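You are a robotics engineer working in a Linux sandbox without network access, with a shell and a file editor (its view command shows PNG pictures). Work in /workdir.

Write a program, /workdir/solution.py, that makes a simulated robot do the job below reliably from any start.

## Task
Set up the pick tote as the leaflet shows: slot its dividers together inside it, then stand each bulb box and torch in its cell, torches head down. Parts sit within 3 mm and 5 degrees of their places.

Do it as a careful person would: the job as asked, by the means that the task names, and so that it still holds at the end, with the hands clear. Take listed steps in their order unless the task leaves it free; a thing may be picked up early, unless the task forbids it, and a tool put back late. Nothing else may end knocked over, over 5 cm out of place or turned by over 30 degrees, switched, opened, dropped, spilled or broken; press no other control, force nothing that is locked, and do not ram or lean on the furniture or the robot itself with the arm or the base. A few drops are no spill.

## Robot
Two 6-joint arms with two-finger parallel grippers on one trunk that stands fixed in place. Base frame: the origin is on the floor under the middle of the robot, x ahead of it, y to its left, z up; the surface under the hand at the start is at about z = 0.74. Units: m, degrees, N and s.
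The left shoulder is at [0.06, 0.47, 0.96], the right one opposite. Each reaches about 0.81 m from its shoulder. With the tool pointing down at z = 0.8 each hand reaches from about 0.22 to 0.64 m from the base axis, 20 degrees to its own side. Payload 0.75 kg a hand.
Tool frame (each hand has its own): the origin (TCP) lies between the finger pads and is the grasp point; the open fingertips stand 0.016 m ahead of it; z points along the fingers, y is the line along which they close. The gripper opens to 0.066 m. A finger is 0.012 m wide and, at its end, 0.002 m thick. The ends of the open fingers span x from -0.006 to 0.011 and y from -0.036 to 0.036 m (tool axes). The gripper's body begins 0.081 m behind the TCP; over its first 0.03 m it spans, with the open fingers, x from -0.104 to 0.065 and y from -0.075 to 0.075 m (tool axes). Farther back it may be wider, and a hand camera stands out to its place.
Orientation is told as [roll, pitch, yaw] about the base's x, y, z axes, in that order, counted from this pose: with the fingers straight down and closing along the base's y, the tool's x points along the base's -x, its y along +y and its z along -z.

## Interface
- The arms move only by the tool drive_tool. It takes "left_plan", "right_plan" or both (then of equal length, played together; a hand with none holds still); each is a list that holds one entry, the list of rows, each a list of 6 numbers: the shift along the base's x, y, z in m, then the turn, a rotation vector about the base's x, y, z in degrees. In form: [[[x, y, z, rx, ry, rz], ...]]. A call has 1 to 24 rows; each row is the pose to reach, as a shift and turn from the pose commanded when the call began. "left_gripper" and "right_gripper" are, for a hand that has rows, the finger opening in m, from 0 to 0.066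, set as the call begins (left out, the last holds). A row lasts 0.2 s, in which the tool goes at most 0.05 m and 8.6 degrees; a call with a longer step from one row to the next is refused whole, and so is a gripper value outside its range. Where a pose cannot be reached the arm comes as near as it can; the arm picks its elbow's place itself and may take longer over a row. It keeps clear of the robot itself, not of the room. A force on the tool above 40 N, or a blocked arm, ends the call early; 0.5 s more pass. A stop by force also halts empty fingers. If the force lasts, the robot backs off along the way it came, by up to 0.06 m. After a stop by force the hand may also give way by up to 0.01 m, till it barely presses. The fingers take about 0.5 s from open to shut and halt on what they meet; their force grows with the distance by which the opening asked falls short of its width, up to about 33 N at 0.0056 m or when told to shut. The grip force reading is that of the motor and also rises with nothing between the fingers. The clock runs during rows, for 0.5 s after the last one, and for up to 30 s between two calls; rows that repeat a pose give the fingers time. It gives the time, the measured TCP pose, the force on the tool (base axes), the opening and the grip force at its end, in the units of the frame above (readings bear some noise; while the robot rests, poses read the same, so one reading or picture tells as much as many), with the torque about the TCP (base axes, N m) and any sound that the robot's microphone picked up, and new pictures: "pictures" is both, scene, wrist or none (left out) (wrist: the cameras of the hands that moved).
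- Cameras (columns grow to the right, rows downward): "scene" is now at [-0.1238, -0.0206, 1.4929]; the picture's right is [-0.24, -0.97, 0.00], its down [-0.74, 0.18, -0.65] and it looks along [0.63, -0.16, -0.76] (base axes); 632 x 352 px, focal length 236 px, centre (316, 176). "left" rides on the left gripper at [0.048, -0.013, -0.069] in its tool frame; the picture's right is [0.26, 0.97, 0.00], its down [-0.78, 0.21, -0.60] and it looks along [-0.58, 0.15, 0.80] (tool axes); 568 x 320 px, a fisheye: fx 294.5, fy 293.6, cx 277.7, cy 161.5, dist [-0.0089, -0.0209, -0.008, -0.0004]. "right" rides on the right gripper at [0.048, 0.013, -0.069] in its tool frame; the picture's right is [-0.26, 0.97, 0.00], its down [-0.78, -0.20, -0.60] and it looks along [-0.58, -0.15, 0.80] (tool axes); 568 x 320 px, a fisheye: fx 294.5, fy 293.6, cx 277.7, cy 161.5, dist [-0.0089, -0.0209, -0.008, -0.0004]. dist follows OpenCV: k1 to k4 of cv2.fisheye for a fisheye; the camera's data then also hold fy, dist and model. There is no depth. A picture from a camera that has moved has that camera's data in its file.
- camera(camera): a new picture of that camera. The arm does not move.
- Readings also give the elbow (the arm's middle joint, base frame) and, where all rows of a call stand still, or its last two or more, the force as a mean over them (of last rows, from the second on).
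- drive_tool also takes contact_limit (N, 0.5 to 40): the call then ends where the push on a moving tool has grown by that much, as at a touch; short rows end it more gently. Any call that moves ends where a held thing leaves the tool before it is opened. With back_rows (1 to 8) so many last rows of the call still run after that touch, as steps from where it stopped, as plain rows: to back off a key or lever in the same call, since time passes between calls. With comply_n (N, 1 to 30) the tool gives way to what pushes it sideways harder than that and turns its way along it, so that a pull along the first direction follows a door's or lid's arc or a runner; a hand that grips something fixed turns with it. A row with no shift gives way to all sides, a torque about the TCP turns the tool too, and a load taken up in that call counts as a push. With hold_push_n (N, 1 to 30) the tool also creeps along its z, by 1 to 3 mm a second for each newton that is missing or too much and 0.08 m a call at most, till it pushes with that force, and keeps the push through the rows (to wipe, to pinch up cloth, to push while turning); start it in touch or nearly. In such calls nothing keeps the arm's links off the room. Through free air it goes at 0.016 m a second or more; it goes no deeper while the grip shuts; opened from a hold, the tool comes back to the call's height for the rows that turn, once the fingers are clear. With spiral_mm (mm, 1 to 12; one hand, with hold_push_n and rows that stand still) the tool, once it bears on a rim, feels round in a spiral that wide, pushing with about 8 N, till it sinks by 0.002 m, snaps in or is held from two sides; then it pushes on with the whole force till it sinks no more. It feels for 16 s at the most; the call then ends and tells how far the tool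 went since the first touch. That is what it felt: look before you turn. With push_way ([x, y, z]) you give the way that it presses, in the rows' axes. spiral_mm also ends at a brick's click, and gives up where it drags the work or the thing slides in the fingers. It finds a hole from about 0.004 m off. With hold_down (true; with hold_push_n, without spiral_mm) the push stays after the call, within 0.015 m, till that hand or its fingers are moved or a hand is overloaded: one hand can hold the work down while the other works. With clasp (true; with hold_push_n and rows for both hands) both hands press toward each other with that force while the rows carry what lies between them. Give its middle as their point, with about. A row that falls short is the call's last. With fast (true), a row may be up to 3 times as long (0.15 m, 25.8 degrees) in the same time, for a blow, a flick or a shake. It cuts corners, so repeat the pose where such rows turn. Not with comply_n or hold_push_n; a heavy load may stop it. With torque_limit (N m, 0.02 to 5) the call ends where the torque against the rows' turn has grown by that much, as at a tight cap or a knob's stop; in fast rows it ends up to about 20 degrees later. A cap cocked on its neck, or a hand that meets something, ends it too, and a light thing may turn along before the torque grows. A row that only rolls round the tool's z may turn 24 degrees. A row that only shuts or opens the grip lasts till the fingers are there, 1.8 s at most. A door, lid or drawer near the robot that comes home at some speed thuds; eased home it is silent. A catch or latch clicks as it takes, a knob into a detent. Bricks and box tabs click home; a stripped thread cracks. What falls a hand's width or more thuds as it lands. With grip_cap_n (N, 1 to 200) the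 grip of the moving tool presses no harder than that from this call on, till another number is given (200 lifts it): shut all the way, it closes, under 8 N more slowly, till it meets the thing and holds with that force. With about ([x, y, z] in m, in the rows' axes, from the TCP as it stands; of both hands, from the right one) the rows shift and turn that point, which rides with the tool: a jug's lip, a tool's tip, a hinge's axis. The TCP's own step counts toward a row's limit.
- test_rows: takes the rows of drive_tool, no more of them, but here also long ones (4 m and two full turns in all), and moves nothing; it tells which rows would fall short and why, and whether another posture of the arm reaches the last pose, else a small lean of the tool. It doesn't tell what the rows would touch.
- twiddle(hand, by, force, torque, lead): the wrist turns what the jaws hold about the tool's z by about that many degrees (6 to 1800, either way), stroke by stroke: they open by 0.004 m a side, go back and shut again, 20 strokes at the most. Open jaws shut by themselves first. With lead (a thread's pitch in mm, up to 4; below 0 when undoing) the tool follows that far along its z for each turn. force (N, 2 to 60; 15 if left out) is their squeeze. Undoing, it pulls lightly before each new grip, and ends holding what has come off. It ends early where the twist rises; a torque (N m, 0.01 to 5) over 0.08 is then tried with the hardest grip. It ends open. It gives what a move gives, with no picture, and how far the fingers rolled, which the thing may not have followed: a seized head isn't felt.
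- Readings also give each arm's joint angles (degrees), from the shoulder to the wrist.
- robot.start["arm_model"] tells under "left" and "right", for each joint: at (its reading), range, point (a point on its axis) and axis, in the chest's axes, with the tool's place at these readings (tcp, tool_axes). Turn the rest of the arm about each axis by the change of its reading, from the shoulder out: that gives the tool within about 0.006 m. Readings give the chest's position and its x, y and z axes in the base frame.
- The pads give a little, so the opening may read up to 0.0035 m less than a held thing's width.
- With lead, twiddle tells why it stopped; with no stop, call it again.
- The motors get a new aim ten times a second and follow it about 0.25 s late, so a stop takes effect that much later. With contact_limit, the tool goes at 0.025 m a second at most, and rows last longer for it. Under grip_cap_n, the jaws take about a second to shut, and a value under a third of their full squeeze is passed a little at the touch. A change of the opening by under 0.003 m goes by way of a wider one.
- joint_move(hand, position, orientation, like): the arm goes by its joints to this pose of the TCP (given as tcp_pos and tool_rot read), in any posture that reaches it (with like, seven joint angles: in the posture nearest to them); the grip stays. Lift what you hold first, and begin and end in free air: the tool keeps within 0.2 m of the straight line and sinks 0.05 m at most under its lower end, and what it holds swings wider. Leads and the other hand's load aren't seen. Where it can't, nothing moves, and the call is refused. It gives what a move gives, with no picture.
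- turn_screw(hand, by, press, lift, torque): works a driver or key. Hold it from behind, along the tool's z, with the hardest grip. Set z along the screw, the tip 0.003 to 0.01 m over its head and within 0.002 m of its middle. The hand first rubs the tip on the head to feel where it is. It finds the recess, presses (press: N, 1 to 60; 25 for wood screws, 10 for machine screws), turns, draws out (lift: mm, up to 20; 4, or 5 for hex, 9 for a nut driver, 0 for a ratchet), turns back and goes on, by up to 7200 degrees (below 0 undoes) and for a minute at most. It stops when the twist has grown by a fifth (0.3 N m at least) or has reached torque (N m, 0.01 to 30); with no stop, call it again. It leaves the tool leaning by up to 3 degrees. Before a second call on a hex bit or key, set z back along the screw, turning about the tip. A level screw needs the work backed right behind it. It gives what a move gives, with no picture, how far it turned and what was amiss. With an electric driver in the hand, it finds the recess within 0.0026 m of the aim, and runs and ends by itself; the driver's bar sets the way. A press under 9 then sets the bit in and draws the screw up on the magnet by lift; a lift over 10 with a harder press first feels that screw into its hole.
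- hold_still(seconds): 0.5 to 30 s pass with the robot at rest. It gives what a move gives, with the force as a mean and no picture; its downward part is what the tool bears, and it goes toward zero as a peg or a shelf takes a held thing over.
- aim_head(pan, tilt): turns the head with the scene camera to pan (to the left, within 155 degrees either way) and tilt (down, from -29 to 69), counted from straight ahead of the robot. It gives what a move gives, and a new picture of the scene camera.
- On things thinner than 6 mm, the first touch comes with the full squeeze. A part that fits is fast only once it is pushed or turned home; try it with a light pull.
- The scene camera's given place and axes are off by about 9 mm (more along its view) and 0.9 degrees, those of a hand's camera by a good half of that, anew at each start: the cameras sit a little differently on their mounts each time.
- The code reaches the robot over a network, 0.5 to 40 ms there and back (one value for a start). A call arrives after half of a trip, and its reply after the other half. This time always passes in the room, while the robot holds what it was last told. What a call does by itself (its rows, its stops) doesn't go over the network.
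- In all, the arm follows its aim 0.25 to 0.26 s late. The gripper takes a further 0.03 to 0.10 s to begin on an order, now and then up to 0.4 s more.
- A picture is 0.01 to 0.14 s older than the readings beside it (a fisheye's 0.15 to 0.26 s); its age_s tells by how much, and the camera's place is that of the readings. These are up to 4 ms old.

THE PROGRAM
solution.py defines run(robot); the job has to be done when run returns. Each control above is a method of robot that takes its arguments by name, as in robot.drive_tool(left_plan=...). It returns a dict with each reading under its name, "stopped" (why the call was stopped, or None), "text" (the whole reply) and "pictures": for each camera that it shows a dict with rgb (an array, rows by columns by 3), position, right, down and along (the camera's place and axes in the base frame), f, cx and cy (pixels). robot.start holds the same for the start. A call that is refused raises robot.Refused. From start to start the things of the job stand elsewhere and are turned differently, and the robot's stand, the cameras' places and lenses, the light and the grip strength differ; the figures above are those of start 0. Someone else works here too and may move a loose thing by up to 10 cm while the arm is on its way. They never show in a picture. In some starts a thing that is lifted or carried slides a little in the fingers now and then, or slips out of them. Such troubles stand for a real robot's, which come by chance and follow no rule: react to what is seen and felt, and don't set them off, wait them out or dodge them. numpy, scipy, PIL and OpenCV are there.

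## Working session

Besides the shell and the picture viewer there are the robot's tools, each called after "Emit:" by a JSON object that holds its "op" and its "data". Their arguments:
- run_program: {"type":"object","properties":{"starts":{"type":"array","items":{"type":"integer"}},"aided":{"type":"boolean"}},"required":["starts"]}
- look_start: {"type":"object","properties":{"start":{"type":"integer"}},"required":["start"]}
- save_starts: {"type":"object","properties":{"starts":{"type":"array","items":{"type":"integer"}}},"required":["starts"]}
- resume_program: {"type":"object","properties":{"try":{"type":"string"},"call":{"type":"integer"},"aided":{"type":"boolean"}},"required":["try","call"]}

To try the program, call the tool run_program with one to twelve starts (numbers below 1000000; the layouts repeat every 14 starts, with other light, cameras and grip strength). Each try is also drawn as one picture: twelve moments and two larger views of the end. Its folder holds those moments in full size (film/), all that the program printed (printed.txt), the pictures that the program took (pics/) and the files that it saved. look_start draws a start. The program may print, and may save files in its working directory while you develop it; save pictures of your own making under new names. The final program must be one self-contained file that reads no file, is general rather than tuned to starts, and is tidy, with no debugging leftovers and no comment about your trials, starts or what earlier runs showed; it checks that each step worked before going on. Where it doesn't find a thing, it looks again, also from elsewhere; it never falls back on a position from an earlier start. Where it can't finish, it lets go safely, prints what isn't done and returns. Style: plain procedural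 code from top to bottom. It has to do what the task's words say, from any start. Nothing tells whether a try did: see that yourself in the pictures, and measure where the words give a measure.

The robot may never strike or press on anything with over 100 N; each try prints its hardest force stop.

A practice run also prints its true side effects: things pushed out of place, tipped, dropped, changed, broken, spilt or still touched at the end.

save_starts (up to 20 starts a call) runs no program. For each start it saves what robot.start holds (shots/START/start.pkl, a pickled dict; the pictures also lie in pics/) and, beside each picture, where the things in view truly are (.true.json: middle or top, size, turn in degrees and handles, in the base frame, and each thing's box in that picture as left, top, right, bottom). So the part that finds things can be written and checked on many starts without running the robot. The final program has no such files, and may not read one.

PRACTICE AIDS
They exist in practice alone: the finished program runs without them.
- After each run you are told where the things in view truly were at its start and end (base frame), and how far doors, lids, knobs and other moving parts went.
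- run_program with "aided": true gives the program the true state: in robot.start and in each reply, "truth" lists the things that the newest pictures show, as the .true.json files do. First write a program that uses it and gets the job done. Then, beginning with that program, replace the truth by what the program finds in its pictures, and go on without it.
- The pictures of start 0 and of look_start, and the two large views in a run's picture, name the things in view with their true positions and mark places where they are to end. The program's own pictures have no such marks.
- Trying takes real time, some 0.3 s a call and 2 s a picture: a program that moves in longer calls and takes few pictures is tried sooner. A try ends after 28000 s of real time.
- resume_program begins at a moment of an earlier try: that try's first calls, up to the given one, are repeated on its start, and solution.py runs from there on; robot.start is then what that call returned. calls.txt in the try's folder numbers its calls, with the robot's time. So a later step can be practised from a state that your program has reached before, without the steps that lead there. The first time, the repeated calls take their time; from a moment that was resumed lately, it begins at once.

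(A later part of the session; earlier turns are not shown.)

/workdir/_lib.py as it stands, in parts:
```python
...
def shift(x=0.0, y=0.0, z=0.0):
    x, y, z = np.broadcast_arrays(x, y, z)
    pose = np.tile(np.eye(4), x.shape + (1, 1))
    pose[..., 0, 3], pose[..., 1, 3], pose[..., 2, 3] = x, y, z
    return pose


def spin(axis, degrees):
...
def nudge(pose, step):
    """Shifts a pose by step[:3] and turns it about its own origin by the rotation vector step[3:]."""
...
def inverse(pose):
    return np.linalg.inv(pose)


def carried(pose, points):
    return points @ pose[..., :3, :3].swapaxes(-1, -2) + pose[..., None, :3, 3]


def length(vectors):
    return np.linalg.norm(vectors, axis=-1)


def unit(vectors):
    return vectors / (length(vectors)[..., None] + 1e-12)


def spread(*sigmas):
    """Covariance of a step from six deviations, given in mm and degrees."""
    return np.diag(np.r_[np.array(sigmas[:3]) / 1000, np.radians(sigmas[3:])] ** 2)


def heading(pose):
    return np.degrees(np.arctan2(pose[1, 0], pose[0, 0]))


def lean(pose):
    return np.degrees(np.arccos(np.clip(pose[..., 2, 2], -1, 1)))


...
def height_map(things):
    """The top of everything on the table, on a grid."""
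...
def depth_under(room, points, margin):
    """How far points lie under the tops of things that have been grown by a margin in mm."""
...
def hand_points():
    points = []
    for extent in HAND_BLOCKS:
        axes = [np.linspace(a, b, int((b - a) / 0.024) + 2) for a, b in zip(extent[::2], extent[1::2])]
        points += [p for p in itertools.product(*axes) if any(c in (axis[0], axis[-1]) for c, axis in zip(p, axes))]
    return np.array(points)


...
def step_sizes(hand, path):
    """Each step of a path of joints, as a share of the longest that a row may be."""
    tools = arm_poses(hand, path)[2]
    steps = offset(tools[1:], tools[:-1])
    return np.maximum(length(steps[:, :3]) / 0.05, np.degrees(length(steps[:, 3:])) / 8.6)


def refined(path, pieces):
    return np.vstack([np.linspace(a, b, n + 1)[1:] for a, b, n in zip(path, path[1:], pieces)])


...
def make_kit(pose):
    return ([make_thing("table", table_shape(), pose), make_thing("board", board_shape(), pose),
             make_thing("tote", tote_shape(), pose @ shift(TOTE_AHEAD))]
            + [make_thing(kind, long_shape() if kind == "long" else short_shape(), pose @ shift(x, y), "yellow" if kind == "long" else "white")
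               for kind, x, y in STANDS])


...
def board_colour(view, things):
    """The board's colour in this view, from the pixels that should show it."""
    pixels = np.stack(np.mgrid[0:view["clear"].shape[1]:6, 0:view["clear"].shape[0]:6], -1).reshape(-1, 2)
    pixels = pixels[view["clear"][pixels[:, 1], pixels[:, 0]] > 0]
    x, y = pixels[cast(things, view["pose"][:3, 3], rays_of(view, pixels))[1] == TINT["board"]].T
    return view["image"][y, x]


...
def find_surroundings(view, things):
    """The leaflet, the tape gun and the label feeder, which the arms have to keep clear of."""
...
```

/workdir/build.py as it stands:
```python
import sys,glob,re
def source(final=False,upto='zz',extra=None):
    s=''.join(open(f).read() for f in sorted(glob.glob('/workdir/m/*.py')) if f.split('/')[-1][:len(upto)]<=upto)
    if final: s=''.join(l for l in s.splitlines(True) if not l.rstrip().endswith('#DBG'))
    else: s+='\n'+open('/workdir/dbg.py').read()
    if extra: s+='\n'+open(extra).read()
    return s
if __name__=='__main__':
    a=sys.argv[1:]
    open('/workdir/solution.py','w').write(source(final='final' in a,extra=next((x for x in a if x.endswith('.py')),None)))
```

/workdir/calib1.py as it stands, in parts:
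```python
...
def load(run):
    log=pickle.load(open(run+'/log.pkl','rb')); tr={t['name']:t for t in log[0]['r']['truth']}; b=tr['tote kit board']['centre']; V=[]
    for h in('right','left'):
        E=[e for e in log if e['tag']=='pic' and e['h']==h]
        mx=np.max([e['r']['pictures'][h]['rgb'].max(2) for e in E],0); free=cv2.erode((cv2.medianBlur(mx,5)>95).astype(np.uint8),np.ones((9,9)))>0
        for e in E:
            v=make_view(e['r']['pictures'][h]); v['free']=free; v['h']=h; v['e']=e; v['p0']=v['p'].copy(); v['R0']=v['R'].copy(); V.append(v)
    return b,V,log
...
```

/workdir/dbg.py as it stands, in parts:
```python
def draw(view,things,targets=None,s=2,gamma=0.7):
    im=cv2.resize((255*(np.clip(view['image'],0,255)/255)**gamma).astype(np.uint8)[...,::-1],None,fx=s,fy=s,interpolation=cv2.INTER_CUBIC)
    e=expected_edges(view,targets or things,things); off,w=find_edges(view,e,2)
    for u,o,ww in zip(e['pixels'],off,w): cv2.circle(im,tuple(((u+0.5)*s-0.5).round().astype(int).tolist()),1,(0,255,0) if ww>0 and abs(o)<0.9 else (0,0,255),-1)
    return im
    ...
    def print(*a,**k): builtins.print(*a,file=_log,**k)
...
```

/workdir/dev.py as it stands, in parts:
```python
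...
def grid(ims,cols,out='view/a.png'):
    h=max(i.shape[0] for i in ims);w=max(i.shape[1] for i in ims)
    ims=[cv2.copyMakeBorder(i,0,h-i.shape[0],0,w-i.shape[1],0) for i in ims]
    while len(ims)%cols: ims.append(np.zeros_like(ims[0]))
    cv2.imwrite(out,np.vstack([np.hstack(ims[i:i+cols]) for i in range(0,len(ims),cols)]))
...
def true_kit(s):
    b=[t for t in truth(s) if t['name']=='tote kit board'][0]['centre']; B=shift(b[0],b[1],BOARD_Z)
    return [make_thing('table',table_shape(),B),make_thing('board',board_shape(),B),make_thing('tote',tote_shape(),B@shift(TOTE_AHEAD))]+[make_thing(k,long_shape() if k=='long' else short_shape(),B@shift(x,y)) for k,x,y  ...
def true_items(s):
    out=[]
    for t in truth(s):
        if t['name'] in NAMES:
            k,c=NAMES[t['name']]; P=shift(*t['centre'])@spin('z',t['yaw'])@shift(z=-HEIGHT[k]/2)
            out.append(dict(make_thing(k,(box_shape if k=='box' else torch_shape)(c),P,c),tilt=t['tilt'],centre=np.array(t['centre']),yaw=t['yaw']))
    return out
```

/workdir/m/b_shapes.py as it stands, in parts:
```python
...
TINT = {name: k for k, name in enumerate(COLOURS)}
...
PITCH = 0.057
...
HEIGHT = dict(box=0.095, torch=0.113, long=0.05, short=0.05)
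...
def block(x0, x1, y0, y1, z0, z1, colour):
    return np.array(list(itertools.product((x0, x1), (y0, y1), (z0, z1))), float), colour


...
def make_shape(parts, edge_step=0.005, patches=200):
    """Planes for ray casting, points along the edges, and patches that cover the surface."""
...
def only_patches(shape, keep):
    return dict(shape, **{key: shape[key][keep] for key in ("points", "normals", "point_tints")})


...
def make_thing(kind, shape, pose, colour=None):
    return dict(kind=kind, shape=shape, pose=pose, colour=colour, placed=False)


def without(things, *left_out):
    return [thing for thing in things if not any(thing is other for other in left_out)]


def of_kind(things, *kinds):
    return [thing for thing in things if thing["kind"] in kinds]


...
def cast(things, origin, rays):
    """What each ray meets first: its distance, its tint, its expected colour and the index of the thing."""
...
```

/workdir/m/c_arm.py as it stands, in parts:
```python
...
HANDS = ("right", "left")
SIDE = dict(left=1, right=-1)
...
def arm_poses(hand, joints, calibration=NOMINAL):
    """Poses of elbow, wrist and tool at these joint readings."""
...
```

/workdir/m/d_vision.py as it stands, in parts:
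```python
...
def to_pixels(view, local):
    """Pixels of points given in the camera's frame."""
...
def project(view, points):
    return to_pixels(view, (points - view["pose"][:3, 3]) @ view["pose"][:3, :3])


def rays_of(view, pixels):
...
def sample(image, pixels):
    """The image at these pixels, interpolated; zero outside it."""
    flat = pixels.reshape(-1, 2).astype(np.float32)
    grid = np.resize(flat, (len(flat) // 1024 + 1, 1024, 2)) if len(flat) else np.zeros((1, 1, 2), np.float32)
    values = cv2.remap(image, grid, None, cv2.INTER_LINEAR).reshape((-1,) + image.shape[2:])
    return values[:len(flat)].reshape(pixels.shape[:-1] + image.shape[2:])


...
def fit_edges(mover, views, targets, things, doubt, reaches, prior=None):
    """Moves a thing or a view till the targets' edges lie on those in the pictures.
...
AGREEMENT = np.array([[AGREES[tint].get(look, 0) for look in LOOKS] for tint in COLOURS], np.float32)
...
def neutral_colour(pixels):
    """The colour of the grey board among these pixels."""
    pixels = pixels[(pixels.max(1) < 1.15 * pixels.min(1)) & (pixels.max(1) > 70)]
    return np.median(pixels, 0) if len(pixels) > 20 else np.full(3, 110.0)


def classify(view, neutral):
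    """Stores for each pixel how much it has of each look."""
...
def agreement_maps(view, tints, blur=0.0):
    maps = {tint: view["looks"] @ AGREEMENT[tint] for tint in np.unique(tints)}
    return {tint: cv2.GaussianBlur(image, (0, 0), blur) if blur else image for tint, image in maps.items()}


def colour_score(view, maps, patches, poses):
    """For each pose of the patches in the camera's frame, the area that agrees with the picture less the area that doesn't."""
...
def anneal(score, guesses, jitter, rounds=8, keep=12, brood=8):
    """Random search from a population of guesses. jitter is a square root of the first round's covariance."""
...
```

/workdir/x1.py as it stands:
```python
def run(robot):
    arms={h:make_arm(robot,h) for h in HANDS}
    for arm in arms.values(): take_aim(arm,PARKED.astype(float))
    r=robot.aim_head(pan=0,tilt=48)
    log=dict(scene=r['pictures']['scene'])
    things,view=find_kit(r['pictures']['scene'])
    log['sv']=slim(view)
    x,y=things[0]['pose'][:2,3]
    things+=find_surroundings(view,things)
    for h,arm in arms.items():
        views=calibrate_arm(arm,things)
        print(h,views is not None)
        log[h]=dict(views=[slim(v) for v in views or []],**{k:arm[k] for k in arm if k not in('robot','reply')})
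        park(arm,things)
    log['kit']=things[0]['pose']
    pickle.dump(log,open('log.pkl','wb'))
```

View /workdir/runs/011_start19/film.png

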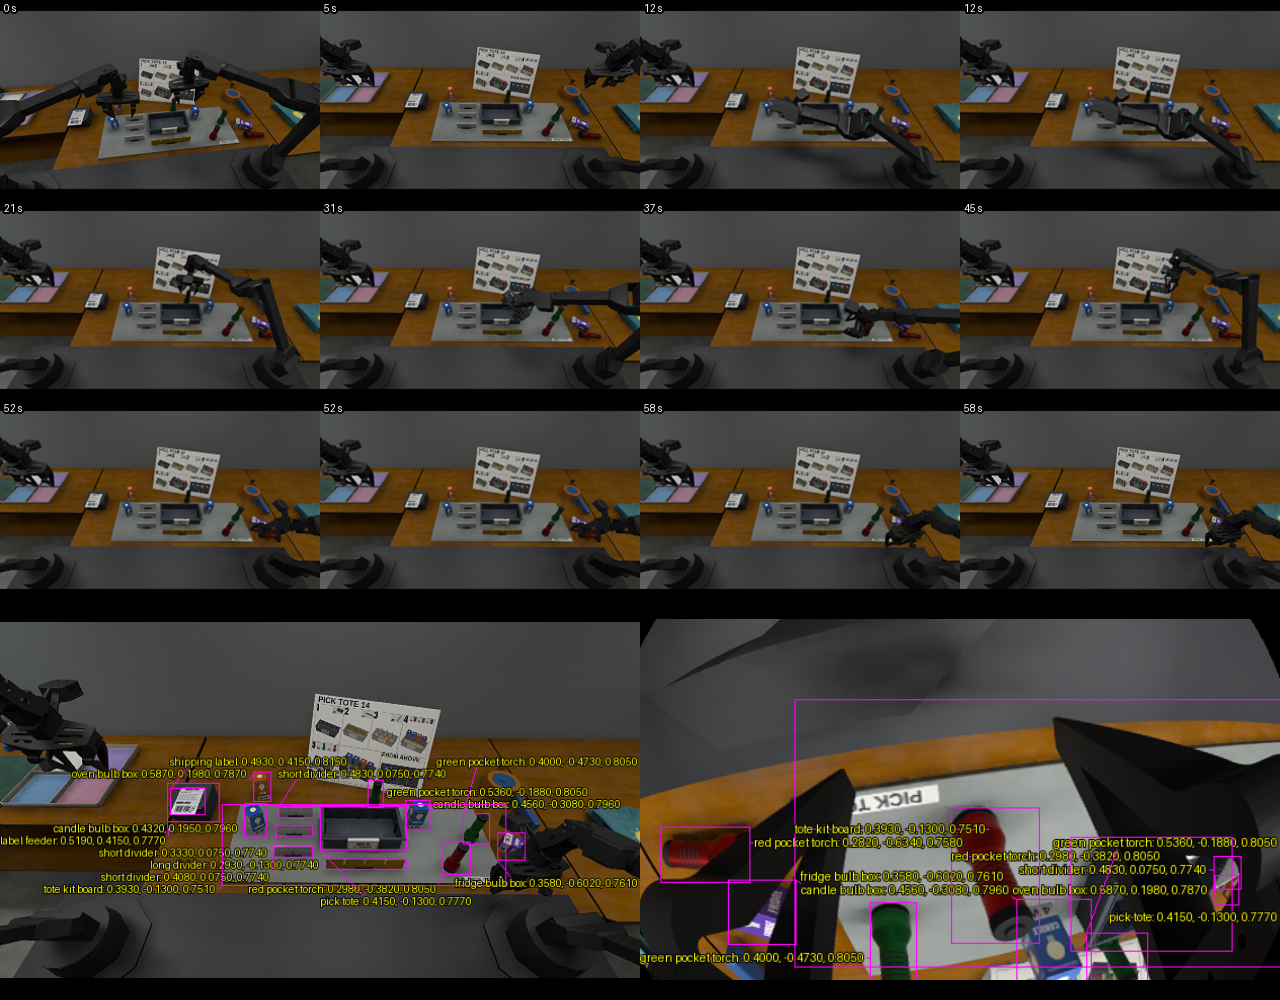

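```bash
cd /workdir && cat > ed.py <<'EOF'
def sub(f,*pairs):
    f='/workdir/m/'+[n for n in __import__('os').listdir('/workdir/m') if n.startswith(f+'_')][0]; s=open(f).read()
    for a,b in zip(pairs[::2],pairs[1::2]):
        assert s.count(a)==1,(f,s.count(a),a)
        s=s.replace(a,b)
    open(f,'w').write(s)
EOF
python3 - <<'EOF'
from ed import sub
sub('f','''    aims = np.vstack([arm["aim"], aims])
    aims = refined(aims, (step_sizes(hand, aims) / 0.93).astype(int) + 1)
''','''    for _ in range(3):
        aims = np.vstack([arm["aim"], aims])
        aims = refined(aims, (step_sizes(hand, aims) / 0.93).astype(int) + 1)
''','''        if arm["reply"]["stopped"]:
            print("   STOP", hand, arm["reply"]["stopped"])  #DBG
''','''        stopped = arm["reply"]["stopped"] or ("fell short" if np.abs(arm["joints"] - arm["aim"])[:5].max() > 7 else None)
        if stopped:
            print("   STOP", hand, stopped, arm["aim"], arm["joints"], arm["reply"]["text"][-300:])  #DBG
''','''            return arm["reply"]["stopped"]
''','''            return stopped
''')
sub('e','''    elbow, wrist, _ = arm_poses(arm["hand"], joints, arm["calibration"])
    line = np.linspace(elbow[..., :3, 3], wrist[..., :3, 3], 6, axis=-2)
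    return (depth_under(room, line, 48) > 0).any(-1)
''','''    """Whether the forearm comes near a thing, or the hand near the arm's own base."""
    elbow, wrist, tool = arm_poses(arm["hand"], joints, arm["calibration"])
    line = np.linspace(elbow[..., :3, 3], wrist[..., :3, 3], 6, axis=-2)
    from_base = length(carried(tool, HAND_TIPS)[..., :2] - [0.06, 0.47 * SIDE[arm["hand"]]])
    return (depth_under(room, line, 48) > 0).any(-1) | (from_base < 0.125).any(-1)
''','''HAND_POINTS = hand_points()
''','''HAND_POINTS = hand_points()
HAND_TIPS = np.array([(0, 0, 0.016), (0, 0.076, -0.09), (0, -0.076, -0.09), (-0.106, 0, -0.11), (0.066, 0, -0.07)])
''')
EOF
cat > m/h_items.py <<'EOF'


# ---------------------------------------------------------------- finding the loose things

# The leaflet's cells from left to right: the back row, then the front row.
ROWS = [("box", PITCH / 2, ("blue", "blue", "orange", "purple")), ("torch", -PITCH / 2, ("red", "green", "green", "red"))]
SEARCH_POINTS = np.mgrid[0.19:0.86:0.012, -0.8:0.8:0.012, 0.76:0.84:0.025].reshape(3, -1).T


def middle(thing):
    return thing["pose"][:3, 3] + thing["pose"][:3, 2] * HEIGHT[thing["kind"]] / 2


def rested(thing, ground, poses):
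    """The poses, raised or lowered till the thing touches the ground."""
    return shift(z=depth_under(ground, carried(poses, thing["shape"]["corners"]), 0).max(-1)) @ poses


def lying_poses(thing, ground, places):
    """Poses for rows of: x and y of the middle, height above the ground, heading, tilt and roll."""
    x, y, lift, turn, tilt, roll = places.T
    poses = shift(x, y) @ spin("z", turn) @ spin("y", tilt) @ spin("z", roll - turn) @ shift(z=-HEIGHT[thing["kind"]] / 2)
    return shift(z=np.maximum(lift, 0)) @ rested(thing, ground, poses)


def cropped(view, point, radius):
    """The part of a view round a point, or None if it doesn't show that."""
    local = (point - view["pose"][:3, 3]) @ view["pose"][:3, :3]
    pixel, half = to_pixels(view, local), radius * view["focal"][0] / length(local) * 1.2 + 3
    left, top = np.maximum(pixel - half, 0).astype(int)
    right, bottom = np.maximum(pixel + half, 0).astype(int)
    part = dict(view, centre=view["centre"] - [left, top], distance=length(local),
                **{key: view[key][top:bottom, left:right] for key in ("looks", "clear")})
    return part if local[2] > 0.02 and part["clear"].sum() > 0.4 * half ** 2 else None


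def hidden_share(view, thing, others, distance):
    """Where in a view other things would hide this one, or could be taken for it."""
    height, width = view["clear"].shape
    step = max(2, height * width // 12000)
    pixels = np.stack(np.meshgrid(np.arange(step / 2, width, step), np.arange(step / 2, height, step)), -1) - 0.5
    depth, _, _, who = cast(others, view["pose"][:3, 3], rays_of(view, pixels.reshape(-1, 2)))
    alike = np.array([other["colour"] == thing["colour"] for other in others] + [False])[who].reshape(pixels.shape[:2])
    alike = cv2.dilate(alike.astype(np.uint8), np.ones((3, 3))) > 0
    hidden = alike | (depth.reshape(alike.shape) < distance - 0.025)
    return cv2.resize(hidden.astype(np.float32), (width, height))


def view_weight(distance):
    return np.minimum(0.3 / distance, 1.5)


def likely_places(thing, views, others, count):
    """The few points at which the most views show the thing's colour."""
    votes = np.zeros(len(SEARCH_POINTS))
    for view in views:
        pixels, ways = project(view, SEARCH_POINTS), SEARCH_POINTS - view["pose"][:3, 3]
        vote = sample(view["looks"] @ AGREEMENT[TINT[thing["colour"]]], pixels) * (ways @ view["pose"][:3, 2] > 0.03)
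        some = np.nonzero(vote > 0)[0]
        depth, _, _, who = cast(others, view["pose"][:3, 3], unit(ways[some]))
        alike = np.array([other["colour"] == thing["colour"] for other in others] + [False])[who]
        vote[some[alike | (depth < length(ways[some]))]] = 0
        votes += np.where(vote > 0, vote, 0.4 * vote) * np.maximum(view_weight(length(ways)), 0.5)
    layers = np.maximum(votes, 0).reshape(len(np.unique(SEARCH_POINTS[:, 0])), -1, 4).sum(2)
    layers, places = cv2.GaussianBlur(layers, (0, 0), 1.0).ravel(), []
    while len(places) < count and layers.max() > 0.05:
        places.append(np.r_[SEARCH_POINTS[4 * layers.argmax(), :2], 0.785])
        layers[length(SEARCH_POINTS[::4, :2] - places[-1][:2]) < 0.05] = 0
    return places


def colour_judge(thing, views, others, point, radius):
    """A function that tells, for poses of the thing near this point, how much of it agrees with the views and how much could."""
    shape, parts = thing["shape"], []
    for view in sorted(filter(None, (cropped(view, point, radius) for view in views)), key=lambda part: part["distance"])[:8]:
        weight = (1 - hidden_share(view, thing, others, view["distance"])) * view["clear"] * np.float32(view_weight(view["distance"]))
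        maps = {tint: image * weight for tint, image in agreement_maps(view, shape["point_tints"]).items()}
        parts.append((view, inverse(view["pose"]), maps, dict.fromkeys(maps, weight)))
    return lambda poses, whole=False: np.zeros(len(poses)) + 1e3 * sum(
        colour_score(view, weights if whole else maps, shape, to_camera @ poses) for view, to_camera, maps, weights in parts)


def search_near(thing, views, others, ground, point):
    """The pose near a point in which the thing agrees best with the views, that agreement, and its share of the most possible."""
    judge = colour_judge(thing, views, others, point, 0.09)
    spots = point[:2] + np.mgrid[-1:2, -1:2].reshape(2, -1).T * 0.016
    families = [[(0, 0, roll) for roll in (0, 30, 60)], [(turn, tilt, turn) for turn in range(0, 360, 45) for tilt in (20, 50)]]
    families += [[(turn + side, 92, turn + side) for turn in range(0, 120, 20)] for side in (0, 120, 240)]
    found = []
    for family in families:
        guesses = np.array([(x, y, 0, *angles) for x, y in spots for angles in family])
        found.append(anneal(lambda places: judge(lying_poses(thing, ground, places)) * (1 - 3 * np.abs(places[:, 2])),
                            guesses, np.diag([0.008, 0.008, 0.006, 14, 10, 14]), 7, 6, 6))
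    place, value = max(found, key=lambda result: result[1])
    pose = lying_poses(thing, ground, place[None])[0]
    centre = pose @ shift(z=HEIGHT[thing["kind"]] / 2)
    step, value = anneal(lambda steps: judge(nudge(centre, steps) @ inverse(centre) @ pose), np.zeros((1, 6)),
                         np.sqrt(spread(2, 2, 2, 4, 4, 8)), 6, 6, 8)
    pose = nudge(centre, step) @ inverse(centre) @ pose
    return pose, value, value / (judge(pose[None], whole=True)[0] + 1e-6)


def sharpen(thing, views, things, doubt):
    """Fits a thing to its edges, as standing upright on the ground where it nearly does. Returns the share of edges that agree."""
    views = [view for view in views if cropped(view, middle(thing), 0.06)]
    if not views:
        return 0.0
    agree, expected, _ = fit_edges(thing, views, [thing], things, doubt, (5, 3, 2))
    ground = height_map(of_kind(things, "board"))
    upright = shift(*middle(thing)) @ spin("z", heading(thing["pose"])) @ shift(z=-HEIGHT[thing["kind"]] / 2)
    standing = rested(thing, ground, upright)
    if lean(thing["pose"]) < 7 and abs(standing[2, 3] - upright[2, 3]) < 0.006:
        thing["pose"] = standing
        agree, expected, _ = fit_edges(thing, views, [thing], things, spread(4, 4, 0.3, 0.1, 0.1, 10), (3, 2))
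    return agree / (expected + 5)


def obstacles(things, thing):
    return [other for other in without(things, thing) if other["kind"] not in ("table", "board")]


def search_item(thing, views, things):
    """Looks for a thing all over the table. Returns whether it was found."""
    others, ground = obstacles(things, thing), height_map(of_kind(things, "board"))
    found = [search_near(thing, views, others, ground, point) for point in likely_places(thing, views, others, 2)]
    print("   search", thing["colour"], [(f[0][:3, 3].round(3), round(f[1], 2), round(f[2], 2)) for f in found])  #DBG
    found = [result for result in found if result[2] > 0.35 and result[1] > 0.25]
    if found:
        thing["pose"] = max(found, key=lambda result: result[1] * result[2])[0]
    return bool(found)


def make_items():
    return [make_thing(kind, (box_shape if kind == "box" else torch_shape)(colour), None, colour)
            for kind, _, colours in ROWS for colour in colours]


def find_items(items, views, things):
    """Adds to things the items that these views show."""
    found = []
    for item in items:
        if search_item(item, views, things):
            things.append(item)
            found.append(item)
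            sharpen(item, views, things, spread(3, 3, 3, 5, 5, 10))
    for item in found:
        item["fit"] = sharpen(item, views, things, spread(2, 2, 2, 3, 3, 6))
EOF
cat >> dev.py <<'EOF'
import glob,io,contextlib
def survey(s):
    log=pickle.load(open(sorted(glob.glob(f'/workdir/runs/01[12]_start{s}/log.pkl'))[-1],'rb'))
    K=make_kit(log['kit']); sv=log['sv']; sv['image']=sv['image'].astype(np.float32); classify(sv,neutral_colour(board_colour(sv,K))); V=[sv]
    for h in HANDS:
        for v in log[h]['views']: v['image']=v['image'].astype(np.float32); classify(v,log[h]['neutral']); V.append(v)
    return log,K,V
def compare(s,K,items):
    M=true_kit(s)[1]['pose']@inverse(K[1]['pose']); out=[]
    for t in true_items(s):
        c=[(length(carried(M,middle(i)[None])[0]-t['centre']),i) for i in items if i['colour']==t['colour'] and i['pose'] is not None]
        if not c: out.append(t['colour']+' MISSING'); continue
        d,i=min(c,key=lambda a:a[0]); dy=((heading(M@i['pose'])-t['yaw']+45)%90-45) if t['kind']=='box' and t['tilt']<3 else 0
        out.append('%s %.0fmm t%d/%d y%d f%.1f'%(t['colour'][:3],d*1e3,t['tilt'],lean(i['pose']),dy,i.get('fit',0)))
    return out
EOF
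cat > t8.py <<'EOF'
from dev import *
for s in map(int,sys.argv[1:]):
    log,K,V=survey(s); t=time.time()
    with contextlib.redirect_stdout(open(f'view/o{s}.txt','w')):
        K+=find_surroundings(V[0],K); items=make_items(); find_items(items,V,K)
    print(s,'%.0fs'%(time.time()-t),' | '.join(compare(s,K,items)))
    pickle.dump([(k['kind'],k['colour'],k['pose']) for k in K],open(f'view/k{s}.pkl','wb'))
EOF
export OMP_NUM_THREADS=1; python3 t8.py 14 15 16 17 18 20 & sleep 2; python3 t8.py 21 22 23 24 25; wait
```

```text
21 19s blu 1mm t90/89 y0 f0.8 | blu 8mm t0/13 y2 f0.4 | ora 1mm t90/90 y0 f0.8 | pur 1mm t0/0 y0 f0.8 | red 4mm t95/93 y0 f0.7 | gre 1mm t77/76 y0 f0.7 | gre 1mm t0/0 y0 f0.8 | red 2mm t0/0 y0 f0.7
22 21s blu 1mm t0/0 y0 f0.8 | blu 0mm t19/19 y0 f0.9 | ora 1mm t0/0 y0 f0.9 | pur 0mm t0/0 y0 f0.9 | red 0mm t0/0 y0 f0.7 | gre 0mm t0/0 y0 f0.8 | gre 1mm t0/0 y0 f0.9 | red 1mm t95/93 y0 f0.8
23 17s blu 458mm t90/106 y0 f0.3 | blu 1mm t0/0 y0 f0.9 | ora 0mm t0/0 y0 f0.9 | purple MISSING | red 1mm t0/0 y0 f0.6 | gre 0mm t0/0 y0 f0.8 | gre 1mm t0/0 y0 f0.8 | red 2mm t0/0 y0 f0.6
24 20s blu 1mm t0/0 y0 f0.7 | blu 0mm t0/0 y0 f0.9 | ora 1mm t0/0 y0 f0.8 | pur 0mm t0/0 y0 f0.8 | red 1mm t0/0 y0 f0.6 | gre 0mm t0/0 y0 f0.7 | gre 1mm t95/94 y0 f0.8 | red 0mm t0/0 y0 f0.6
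25 16s blu 1mm t0/0 y0 f0.8 | blu 1mm t0/0 y1 f0.7 | ora 1mm t57/56 y0 f0.6 | pur 1mm t41/40 y0 f0.8 | red 1mm t0/0 y0 f0.6 | gre 1mm t0/0 y0 f0.9 | gre 1mm t0/0 y0 f0.9 | red 1mm t0/0 y0 f0.8
14 17s blu 1mm t0/0 y0 f0.7 | blu 1mm t0/0 y0 f0.6 | ora 1mm t0/0 y0 f0.8 | pur 2mm t19/18 y0 f0.7 | red 2mm t0/0 y0 f0.5 | gre 2mm t0/0 y0 f0.7 | gre 5mm t95/91 y0 f0.6 | red 1mm t0/0 y0 f0.6
15 19s blu 1mm t0/0 y0 f0.9 | blu 1mm t0/0 y0 f0.9 | ora 1mm t0/0 y0 f0.9 | pur 1mm t0/0 y0 f0.9 | red 1mm t0/0 y0 f0.7 | gre 1mm t0/0 y0 f0.9 | gre 1mm t77/76 y0 f0.9 | red 1mm t0/0 y0 f0.8
16 15s blu 959mm t90/89 y0 f0.9 | blu 1mm t90/89 y0 f0.9 | ora 1mm t0/0 y0 f0.9 | pur 1mm t0/0 y0 f0.9 | red 1mm t0/0 y0 f0.7 | gre 1mm t0/0 y0 f0.9 | gre 1mm t0/0 y0 f0.9 | red 0mm t0/0 y0 f0.7
17 14s blu 1mm t0/0 y0 f0.9 | blu 0mm t0/0 y0 f0.8 | ora 1mm t0/0 y0 f0.9 | pur 4mm t83/95 y0 f0.4 | red 1mm t0/0 y0 f0.6 | gre 1mm t95/94 y0 f0.8 | gre 1mm t0/0 y0 f0.8 | red 5mm t95/88 y0 f0.8
18 18s blu 1mm t0/0 y0 f0.9 | blu 1mm t0/0 y-1 f0.8 | ora 1mm t90/90 y0 f0.7 | pur 1mm t0/0 y0 f0.8 | red 0mm t0/0 y0 f0.7 | gre 0mm t0/0 y0 f0.8 | gre 1mm t0/0 y0 f0.8 | red 1mm t0/0 y0 f0.6
20 14s blu 1mm t0/0 y0 f0.9 | blu 2mm t90/89 y0 f0.9 | ora 1mm t0/0 y0 f0.8 | pur 2mm t0/0 y0 f0.8 | red 1mm t0/0 y0 f0.7 | gre 1mm t0/0 y0 f0.8 | gre 1mm t0/0 y0 f0.8 | red 2mm t95/94 y0 f0.7
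```

```bash
cd /workdir && cat view/o16.txt view/o23.txt | grep -v "red\|green\|orange" | sed 's/np.float64//g; s/array//g'; cat > t9.py <<'EOF'
from dev import *
ims=[]
for a in sys.argv[1:]:
    s,x,y=a.split(','); s=int(s); log,K,V=survey(s); p=np.array([float(x),float(y),0.78])
    SH=dict(leaflet=leaflet_shape,gun=tape_gun_shape,feeder=feeder_shape)
    for k,c,P in pickle.load(open(f'view/k{s}.pkl','rb'))[7:]: K.append(make_thing(k,SH[k]() if k in SH else (box_shape if k=='box' else torch_shape)(c),P,c))
    vs=[V[0]]+sorted([v for v in V[1:] if cropped(v,p,0.05)],key=lambda v:length(v['pose'][:3,3]-p))[:4]
    row=[]
    for v in vs:
        z=4 if v is V[0] else 2; c=(project(v,p)*z).astype(int); im=cv2.copyMakeBorder(draw(v,K,K[7:],s=z),300,300,300,300,0); row.append(im[c[1]+150:c[1]+450,c[0]+150:c[0]+450])
    ims+=row+[row[0]*0]*(5-len(row))
grid(ims,5)
EOF
python3 t9.py 16,0.464,-0.467 23,0.61,-0.5 21,0.303,0.24 17,0.635,-0.13
```

```text
leaflet [0.7  0.02 0.74] 4.0675784463011055 0.45310406981429613
gun [ 0.65 -0.5   0.74] -0.6085714813262756 0.24373203255831855
feeder [0.57 0.58 0.74] -4.283247274834541 0.32808295263812765
   search blue [(([0.5 , 0.46, 0.76]), (5.37), (0.4)), (([0.49, 0.46, 0.79]), (4.48), (0.37))]
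   search blue [(([0.69, 0.08, 0.76]), (5.28), (0.35)), (([0.38, 0.85, 0.75]), (0.91), (0.18))]
   search purple [(([ 0.44, -0.28,  0.75]), (4.82), (0.43)), (([ 0.45, -0.28,  0.75]), (5.13), (0.42))]
leaflet [ 0.66 -0.19  0.74] -6.395340439289947 0.47287319386514326
gun [ 0.6  -0.66  0.74] 3.658326648575821 0.24586754612933587
feeder [0.52 0.42 0.74] -6.664193555356702 0.3632948270104123
   search blue [(([0.29, 0.15, 0.75]), (8.13), (0.51)), (([0.28, 0.13, 0.75]), (6.86), (0.49))]
   search blue [(([ 0.56, -0.61,  0.79]), (2.48), (0.57)), (([ 0.65, -0.1 ,  0.77]), (6.05), (0.61))]
   search purple [(([ 0.65, -0.4 ,  0.76]), (2.58), (0.29)), (([ 0.66, -0.43,  0.77]), (2.93), (0.34))]
```

View /workdir/view/a.png

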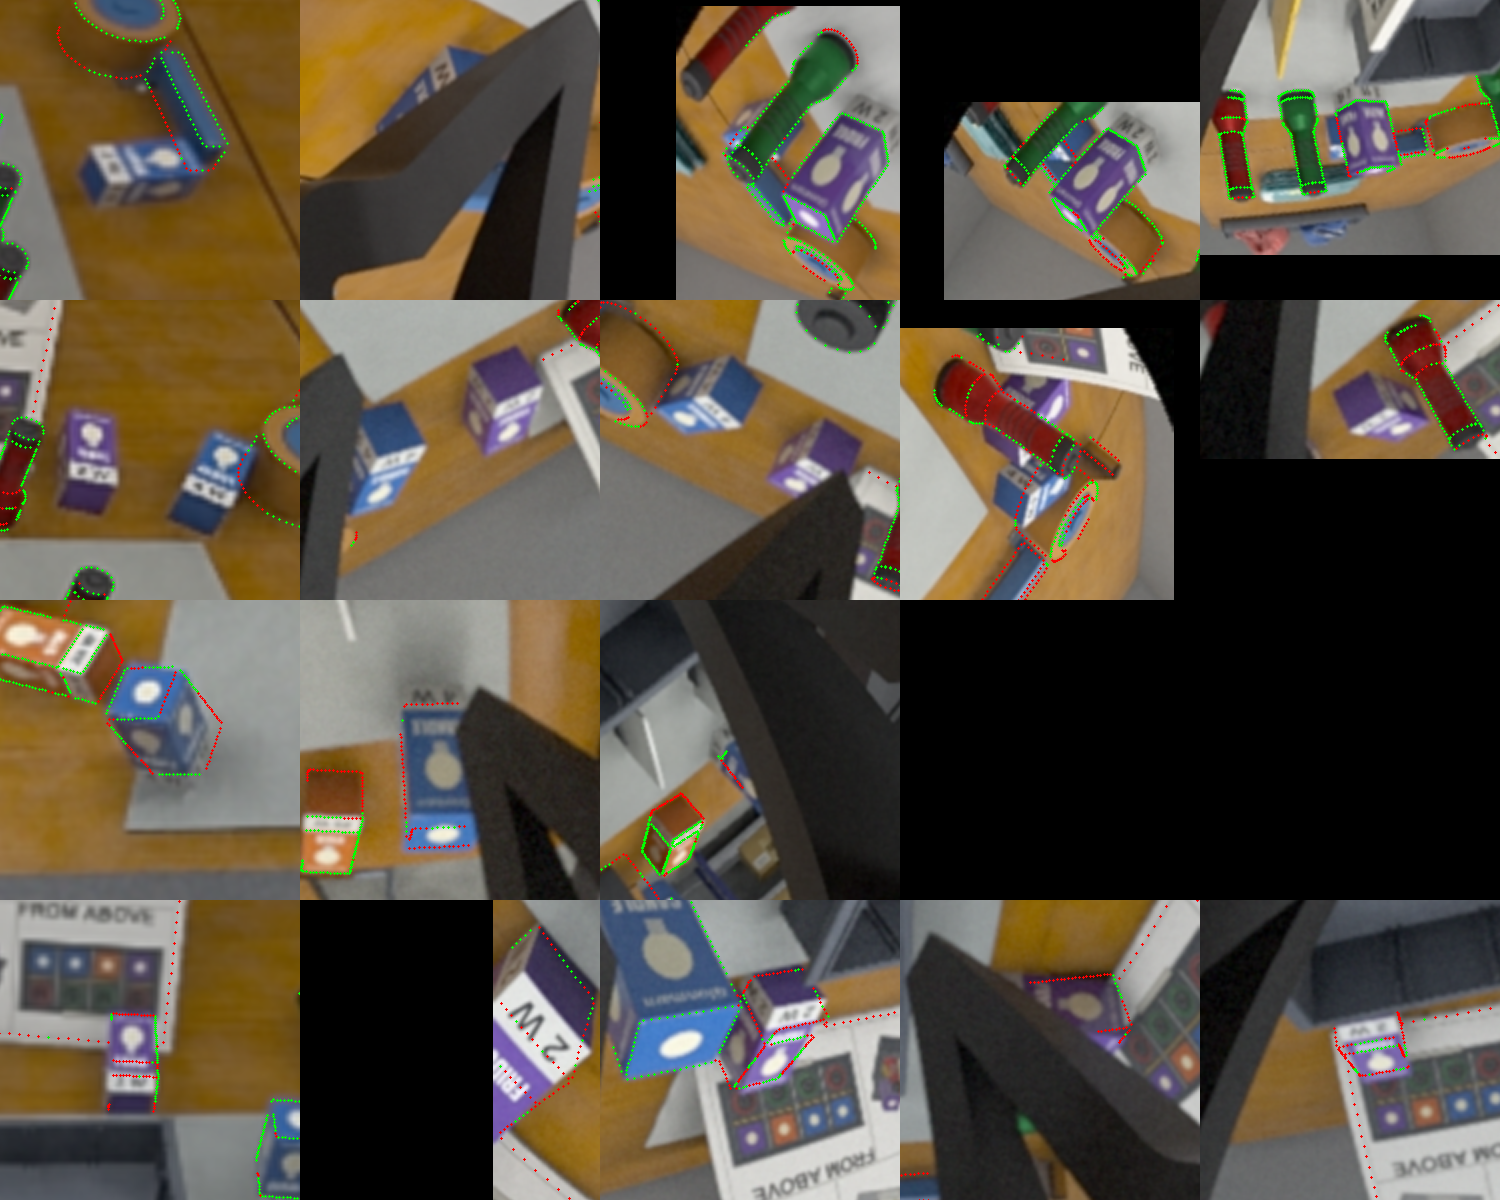

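```bash
cd /workdir && python3 - <<'EOF'
from ed import sub
sub('b','''    shape = make_shape([block(-0.021, 0.021, -0.021, 0.021, 0, 0.021, "white"),
                        block(-0.021, 0.021, -0.021, 0.021, 0.021, 0.095, colour)], 0.003, 240)
''','''    layers = ((0, 2e-5, colour), (2e-5, 0.021, "white"), (0.021, 0.095, colour))
    shape = make_shape([block(-0.021, 0.021, -0.021, 0.021, *layer) for layer in layers], 0.003, 280)
''','''    face = np.array([(x + d, y, z) for x, z in ((0, 0), (0.135, 0.265)) for d in (0, 0.003) for y in (-0.21, 0.21)])
    return make_shape([(face, "paper")], 0.01, 400)
''','''    """The leaning card, with the room under it counted as solid."""
    wedge = np.array([(x, y, z) for x, z in ((0, 0), (0.135, 0.265)) for y in (-0.21, 0.21)] + [(0.135, -0.15, 0), (0.135, 0.15, 0)])
    shape = make_shape([(wedge, "paper")], 0.01, 900)
    edges = shape["edges"]
    return dict(only_patches(shape, shape["normals"][:, 2] > 0.4), edges=edges[edges[:, 2:, 2].max(1) > 0.4])
''','''def entries(planes''','''def inside(things, points, depth):
    """Which points lie at least that deep within one of the things; a negative depth counts what is near them too."""
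    within = np.zeros(len(points), bool)
    for thing in things:
        planes = thing["shape"]["planes"] @ inverse(thing["pose"])
        within |= (planes[..., :3] @ points.T + planes[..., 3:]).max(0).min(0) < -depth
    return within


def entries(planes''')
sub('h','''    layers = np.maximum(votes, 0)''','''    votes[inside(of_kind(others, "leaflet"), SEARCH_POINTS, -0.012)] = 0
    layers = np.maximum(votes, 0)''','''    found = [search_near(thing, views, others, ground, point) for point in likely_places(thing, views, others, 2)]
    print("   search", thing["colour"], [(f[0][:3, 3].round(3), round(f[1], 2), round(f[2], 2)) for f in found])  #DBG
    found = [result for result in found if result[2] > 0.35 and result[1] > 0.25]
    if found:
        thing["pose"] = max(found, key=lambda result: result[1] * result[2])[0]
    return bool(found)
''','''    best = 0
    for point in likely_places(thing, views, others, 4):
        pose, value, share = search_near(thing, views, others, ground, point)
        share -= 2 * inside(others, carried(pose, thing["shape"]["points"]), 0.004).mean()
        print("   search", thing["colour"], pose[:3, 3].round(3), "lean %.0f value %.2f share %.2f" % (lean(pose), value, share))  #DBG
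        if share > 0.3 and value > 0.2 and share * value ** 0.3 > best:
            thing["pose"], best = pose, share * value ** 0.3
        if best > 0.75:
            break
    return best > 0
''','''    found = []
    for item in items:
''','''    for thing in of_kind(things, "leaflet", "gun", "feeder"):
        fit_edges(thing, views, [thing], things, spread(15, 10, 0.1, 0.05, 0.05, 3), (14, 8, 4, 2))
    found = []
    for item in items:
''')
EOF
export OMP_NUM_THREADS=1; python3 t8.py 14 15 16 17 18 20 & sleep 2; python3 t8.py 21 22 23 24 25; wait;  cat view/o16.txt view/o23.txt | grep -v "red\|green\|orange"; python3 -c "
from dev import *
for s,tr in ((14,(0.785,-0.082,-9)),(20,(0.772,-0.194,10)),(23,(0.739,-0.196,-6)),(25,(0.708,0.102,-2))):
    k=pickle.load(open(f'view/k{s}.pkl','rb')); P=true_kit(s)[1]['pose']@inverse(k[1][2])@k[7][2]; print(carried(P,np.array([[0.0675,0,0]]))[0].round(3).tolist(),heading(P),tr)"
```

```text
21 9s blu 0mm t90/89 y0 f0.8 | blu 1mm t0/0 y0 f0.8 | ora 2mm t90/89 y0 f0.9 | pur 1mm t0/0 y0 f0.8 | red 4mm t95/93 y0 f0.7 | gre 1mm t77/76 y0 f0.7 | gre 1mm t0/0 y0 f0.8 | red 2mm t0/0 y0 f0.7
22 9s blu 1mm t0/0 y0 f0.8 | blu 0mm t19/19 y0 f0.9 | ora 1mm t0/0 y0 f0.9 | pur 0mm t0/0 y0 f0.9 | red 0mm t0/0 y0 f0.7 | gre 0mm t0/0 y0 f0.9 | gre 0mm t0/0 y0 f0.9 | red 1mm t95/93 y0 f0.8
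23 11s blu 0mm t90/89 y0 f1.0 | blu 1mm t0/0 y0 f0.9 | ora 0mm t0/0 y0 f0.9 | pur 2mm t90/89 y0 f0.9 | red 1mm t0/0 y0 f0.6 | gre 0mm t0/0 y0 f0.8 | gre 1mm t0/0 y0 f0.8 | red 1mm t0/0 y0 f0.6
24 10s blu 1mm t0/0 y0 f0.7 | blu 0mm t0/0 y0 f0.9 | ora 1mm t0/0 y0 f0.8 | pur 0mm t0/0 y0 f0.8 | red 1mm t0/0 y0 f0.6 | gre 0mm t0/0 y0 f0.7 | gre 1mm t95/94 y0 f0.8 | red 0mm t0/0 y0 f0.6
25 9s blu 1mm t0/0 y0 f0.8 | blu 1mm t0/0 y1 f0.7 | ora 1mm t57/56 y0 f0.7 | pur 1mm t41/40 y0 f0.8 | red 1mm t0/0 y0 f0.6 | gre 1mm t0/0 y0 f0.9 | gre 1mm t0/0 y0 f0.9 | red 1mm t0/0 y0 f0.8
14 9s blu 1mm t0/0 y0 f0.7 | blu 1mm t0/0 y0 f0.6 | ora 1mm t0/0 y0 f0.8 | pur 2mm t19/19 y0 f0.7 | red 2mm t0/0 y0 f0.5 | gre 2mm t0/0 y0 f0.7 | gre 5mm t95/92 y0 f0.6 | red 1mm t0/0 y0 f0.6
15 9s blu 1mm t0/0 y0 f0.9 | blu 1mm t0/0 y0 f0.9 | ora 1mm t0/0 y0 f0.9 | pur 1mm t0/0 y0 f0.9 | red 1mm t0/0 y0 f0.7 | gre 1mm t0/0 y0 f0.9 | gre 1mm t77/76 y0 f0.8 | red 1mm t0/0 y0 f0.8
16 13s blu 959mm t90/89 y0 f0.9 | blu 1mm t90/89 y0 f0.9 | ora 1mm t0/0 y0 f0.9 | pur 1mm t0/0 y0 f0.9 | red 1mm t0/0 y0 f0.7 | gre 1mm t0/0 y0 f0.9 | gre 1mm t0/0 y0 f0.9 | red 0mm t0/0 y0 f0.7
17 10s blu 1mm t0/0 y0 f0.9 | blu 1mm t0/0 y0 f0.8 | ora 1mm t0/0 y0 f0.9 | pur 1mm t83/82 y0 f0.8 | red 1mm t0/0 y0 f0.6 | gre 1mm t95/94 y0 f0.8 | gre 1mm t0/0 y0 f0.8 | red 6mm t95/88 y0 f0.8
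18 11s blu 1mm t0/0 y0 f0.9 | blu 1mm t0/0 y-1 f0.8 | ora 1mm t90/90 y0 f0.8 | pur 1mm t0/0 y0 f0.8 | red 0mm t0/0 y0 f0.7 | gre 0mm t0/0 y0 f0.8 | gre 1mm t0/0 y0 f0.8 | red 1mm t0/0 y0 f0.6
20 8s blu 1mm t0/0 y0 f0.9 | blu 2mm t90/89 y0 f0.9 | ora 1mm t0/0 y0 f0.8 | pur 2mm t0/0 y0 f0.9 | red 1mm t0/0 y0 f0.7 | gre 1mm t0/0 y0 f0.8 | gre 1mm t0/0 y0 f0.8 | red 2mm t95/94 y0 f0.7
leaflet [0.69 0.03 0.74] 2.433058511415652 0.4401168286569221
gun [ 0.66 -0.5   0.74] -0.6587185255918062 0.24355818676115132
feeder [0.57 0.58 0.74] -4.584903803858216 0.3285168570418664
   search blue [0.5  0.46 0.77] lean 92 value 6.29 share 0.41
   search blue [0.5  0.46 0.77] lean 92 value 6.64 share 0.40
   search blue [0.5  0.46 0.76] lean 89 value 6.53 share 0.41
   search blue [0.39 0.88 0.76] lean 33 value 0.88 share 0.19
   search blue [0.35 0.84 0.76] lean 34 value 0.81 share 0.17
   search blue [0.68 0.07 0.76] lean 51 value 4.14 share -0.62
   search blue [0.47 0.88 0.76] lean 92 value 0.36 share 0.13
   search blue [0.46 0.75 0.74] lean 8 value 0.29 share 0.07
   search purple [ 0.45 -0.28  0.75] lean 5 value 5.00 share 0.41
   search purple [ 0.45 -0.28  0.75] lean 2 value 5.39 share 0.42
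   search purple [ 0.45 -0.28  0.75] lean 2 value 4.22 share 0.42
   search purple [ 0.47 -0.32  0.78] lean 71 value 1.85 share 0.19
leaflet [ 0.65 -0.18  0.74] -8.32588254670182 0.4563666474233646
gun [ 0.6  -0.66  0.74] 3.6958221316716404 0.24598536359603673
feeder [0.52 0.42 0.74] -6.704399213429461 0.36283945086782377
   search blue [0.29 0.15 0.75] lean 2 value 8.37 share 0.53
   search blue [ 0.6  -0.61  0.77] lean 93 value 2.08 share 0.08
   search blue [ 0.65 -0.12  0.76] lean 49 value 5.04 share -0.46
   search blue [ 0.55 -0.53  0.76] lean 90 value 3.54 share 0.30
   search blue [ 0.64 -0.27  0.75] lean 17 value 2.33 share -0.19
   search purple [ 0.6  -0.46  0.76] lean 70 value 1.34 share 0.15
   search purple [ 0.57 -0.43  0.76] lean 92 value 4.22 share 0.30
   search purple [ 0.57 -0.43  0.77] lean 96 value 3.77 share 0.30
   search purple [ 0.59 -0.46  0.76] lean 73 value 1.29 share 0.13
[0.762, -0.08, 0.74] -8.85472059620331 (0.785, -0.082, -9)
[0.748, -0.198, 0.74] 9.560215795714983 (0.772, -0.194, 10)
[0.718, -0.193, 0.74] -5.6032747625913855 (0.739, -0.196, -6)
[0.686, 0.102, 0.74] -1.7000636817293386 (0.708, 0.102, -2)
```

```bash
cd /workdir && python3 - <<'EOF'
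from ed import sub
import re
s=open('m/h_items.py').read()
a=s.index('def likely_places'); b=s.index('def search_near')
s=s[:a]+'''def likely_places(thing, views, others, count):
    """The few separate points at which the views agree best on the thing's colour."""
    votes, voters = np.zeros(len(SEARCH_POINTS)), np.full(len(SEARCH_POINTS), 1.0)
    for view in views:
        pixels, ways = project(view, SEARCH_POINTS), SEARCH_POINTS - view["pose"][:3, 3]
        vote = sample(view["looks"] @ AGREEMENT[TINT[thing["colour"]]], pixels) * (ways @ view["pose"][:3, 2] > 0.03)
        some = np.nonzero(vote > 0)[0]
        depth, _, _, who = cast(others, view["pose"][:3, 3], unit(ways[some]))
        alike = np.array([other["colour"] == thing["colour"] for other in others] + [False])[who]
        vote[some[alike | (depth < length(ways[some]))]] = 0
        votes += np.where(vote > 0, vote, 0.15 * vote)
        voters += np.abs(vote)
    votes[inside(of_kind(others, "leaflet"), SEARCH_POINTS, -0.012)] = 0
    plan = cv2.GaussianBlur(np.maximum(votes / voters, 0).reshape(SEARCH_GRID.shape[1:]).sum(2), (0, 0), 0.8)
    places = []
    while len(places) < count and plan.max() > 0.06:
        peak = np.unravel_index(plan.argmax(), plan.shape)
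        places.append(np.r_[SEARCH_GRID[:2, peak[0], peak[1], 0], 0.785])
        patches = cv2.connectedComponents((plan > 0.5 * plan.max()).astype(np.uint8))[1]
        sprawl = (patches == patches[peak]) & ((patches == patches[peak]).sum() > 90)
        plan[sprawl | (length(SEARCH_GRID[:2, :, :, 0].T - places[-1][:2]).T < 0.055)] = 0
    return places


def colour_judge(thing, views, others, point, radius):
    """A function that tells, for poses of the thing near this point, how much of it agrees with the views, or how much could."""
    shape, parts = thing["shape"], []
    for view in sorted(filter(None, (cropped(view, point, radius) for view in views)), key=lambda part: part["distance"])[:8]:
        weight = (1 - hidden_share(view, thing, others, view["distance"])) * view["clear"] * min(0.3 / view["distance"], 1.5)
        maps = {tint: (image * weight).astype(np.float32) for tint, image in agreement_maps(view, shape["point_tints"]).items()}
        parts.append((view, inverse(view["pose"]), maps, {tint: np.abs(image) for tint, image in maps.items()}))
    return lambda poses, whole=False: np.zeros(len(poses)) + 1e3 * sum(
        colour_score(view, most if whole else maps, shape, to_camera @ poses) for view, to_camera, maps, most in parts)


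'''+s[b:]
open('m/h_items.py','w').write(s)
sub('h','SEARCH_POINTS = np.mgrid[0.19:0.86:0.012, -0.8:0.8:0.012, 0.76:0.84:0.025].reshape(3, -1).T','SEARCH_GRID = np.mgrid[0.19:0.86:0.012, -0.76:0.76:0.012, 0.76:0.84:0.025]\nSEARCH_POINTS = SEARCH_GRID.reshape(3, -1).T',
'''def view_weight(distance):
    return np.minimum(0.3 / distance, 1.5)


''','',
'others, 4):','others, 6):',
'''        share -= 2 * inside(others, carried(pose, thing["shape"]["points"]), 0.004).mean()
        print("   search", thing["colour"], pose[:3, 3].round(3), "lean %.0f value %.2f share %.2f" % (lean(pose), value, share))  #DBG
        if share > 0.3 and value > 0.2 and share * value ** 0.3 > best:
            thing["pose"], best = pose, share * value ** 0.3
        if best > 0.75:
            break
    return best > 0
''','''        trial = dict(thing, pose=pose)
        fit = sharpen(trial, views, without(things, thing) + [trial], spread(3, 3, 3, 5, 5, 10)) if share > 0.3 else 0
        merit = share + fit - 3 * inside(others, carried(trial["pose"], thing["shape"]["points"]), 0.004).mean()
        print("   search", thing["colour"], trial["pose"][:3, 3].round(3), "lean %.0f value %.2f share %.2f fit %.2f merit %.2f" % (lean(pose), value, share, fit, merit))  #DBG
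        if merit > max(best, 0.95) and value > 0.15:
            thing["pose"], best = trial["pose"], merit
        if best > 1.35:
            break
    return best > 0
''','''            sharpen(item, views, things, spread(3, 3, 3, 5, 5, 10))
    for''','''    for''')
EOF
export OMP_NUM_THREADS=1; python3 t8.py 14 15 16 17 18 20 > view/p1.txt & sleep 2; python3 t8.py 21 22 23 24 25 > view/p2.txt; wait; cat view/p[12].txt | python3 -c "
import sys,re
for l in sys.stdin:
    p=l.split(' ',2); print(p[0],p[1],[x.strip() for x in p[2].split('|') if not re.search(r' [012]mm',x)])"; cat view/o*.txt | grep search | awk '{print $NF, $(NF-2), $(NF-4)}' | sort -n | tr '\n' ';' | cut -c1-900
```

```text
14 8s ['gre 5mm t95/92 y0 f0.6']
15 7s []
16 8s []
17 9s ['red 6mm t95/88 y0 f0.8']
18 11s []
20 9s []
21 9s ['red 4mm t95/93 y0 f0.7']
22 8s []
23 9s []
24 10s []
25 10s []
0.08 0.00 0.08;0.16 0.00 0.16;0.19 0.00 0.19;0.26 0.00 0.26;0.57 0.12 0.45;0.60 0.20 0.40;1.01 0.25 0.76;1.22 0.61 0.60;1.37 0.64 0.73;1.41 0.62 0.79;1.42 0.68 0.74;1.43 0.64 0.79;1.43 0.74 0.70;1.44 0.54 0.90;1.44 0.56 0.88;1.46 0.59 0.88;1.46 0.66 0.79;1.49 0.73 0.76;1.50 0.78 0.72;1.51 0.59 0.91;1.51 0.63 0.89;1.52 0.62 0.91;1.52 0.67 0.85;1.53 0.60 0.93;1.53 0.61 0.93;1.53 0.69 0.84;1.53 0.71 0.82;1.53 0.77 0.77;1.53 0.91 0.62;1.54 0.64 0.90;1.54 0.72 0.82;1.54 0.84 0.70;1.55 0.63 0.92;1.55 0.67 0.87;1.56 0.69 0.88;1.56 0.75 0.81;1.56 0.80 0.76;1.56 0.82 0.74;1.56 0.82 0.74;1.56 0.83 0.73;1.58 0.71 0.87;1.58 0.75 0.84;1.58 0.76 0.82;1.58 0.85 0.73;1.59 0.76 0.83;1.60 0.67 0.94;1.60 0.87 0.73;1.61 0.77 0.85;1.61 0.79 0.81;1.61 0.80 0.81;1.62 0.68 0.94;1.62 0.68 0.94;1.62 0.76 0.86;1.62 0.82 0.80;1.63 0.79 0.84;1.63 0.80 0.82;1.63 0.89 0.74;1.64 0.69 0.95;1.64 0.74 0.90;1.64 0.78 0.86;
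```

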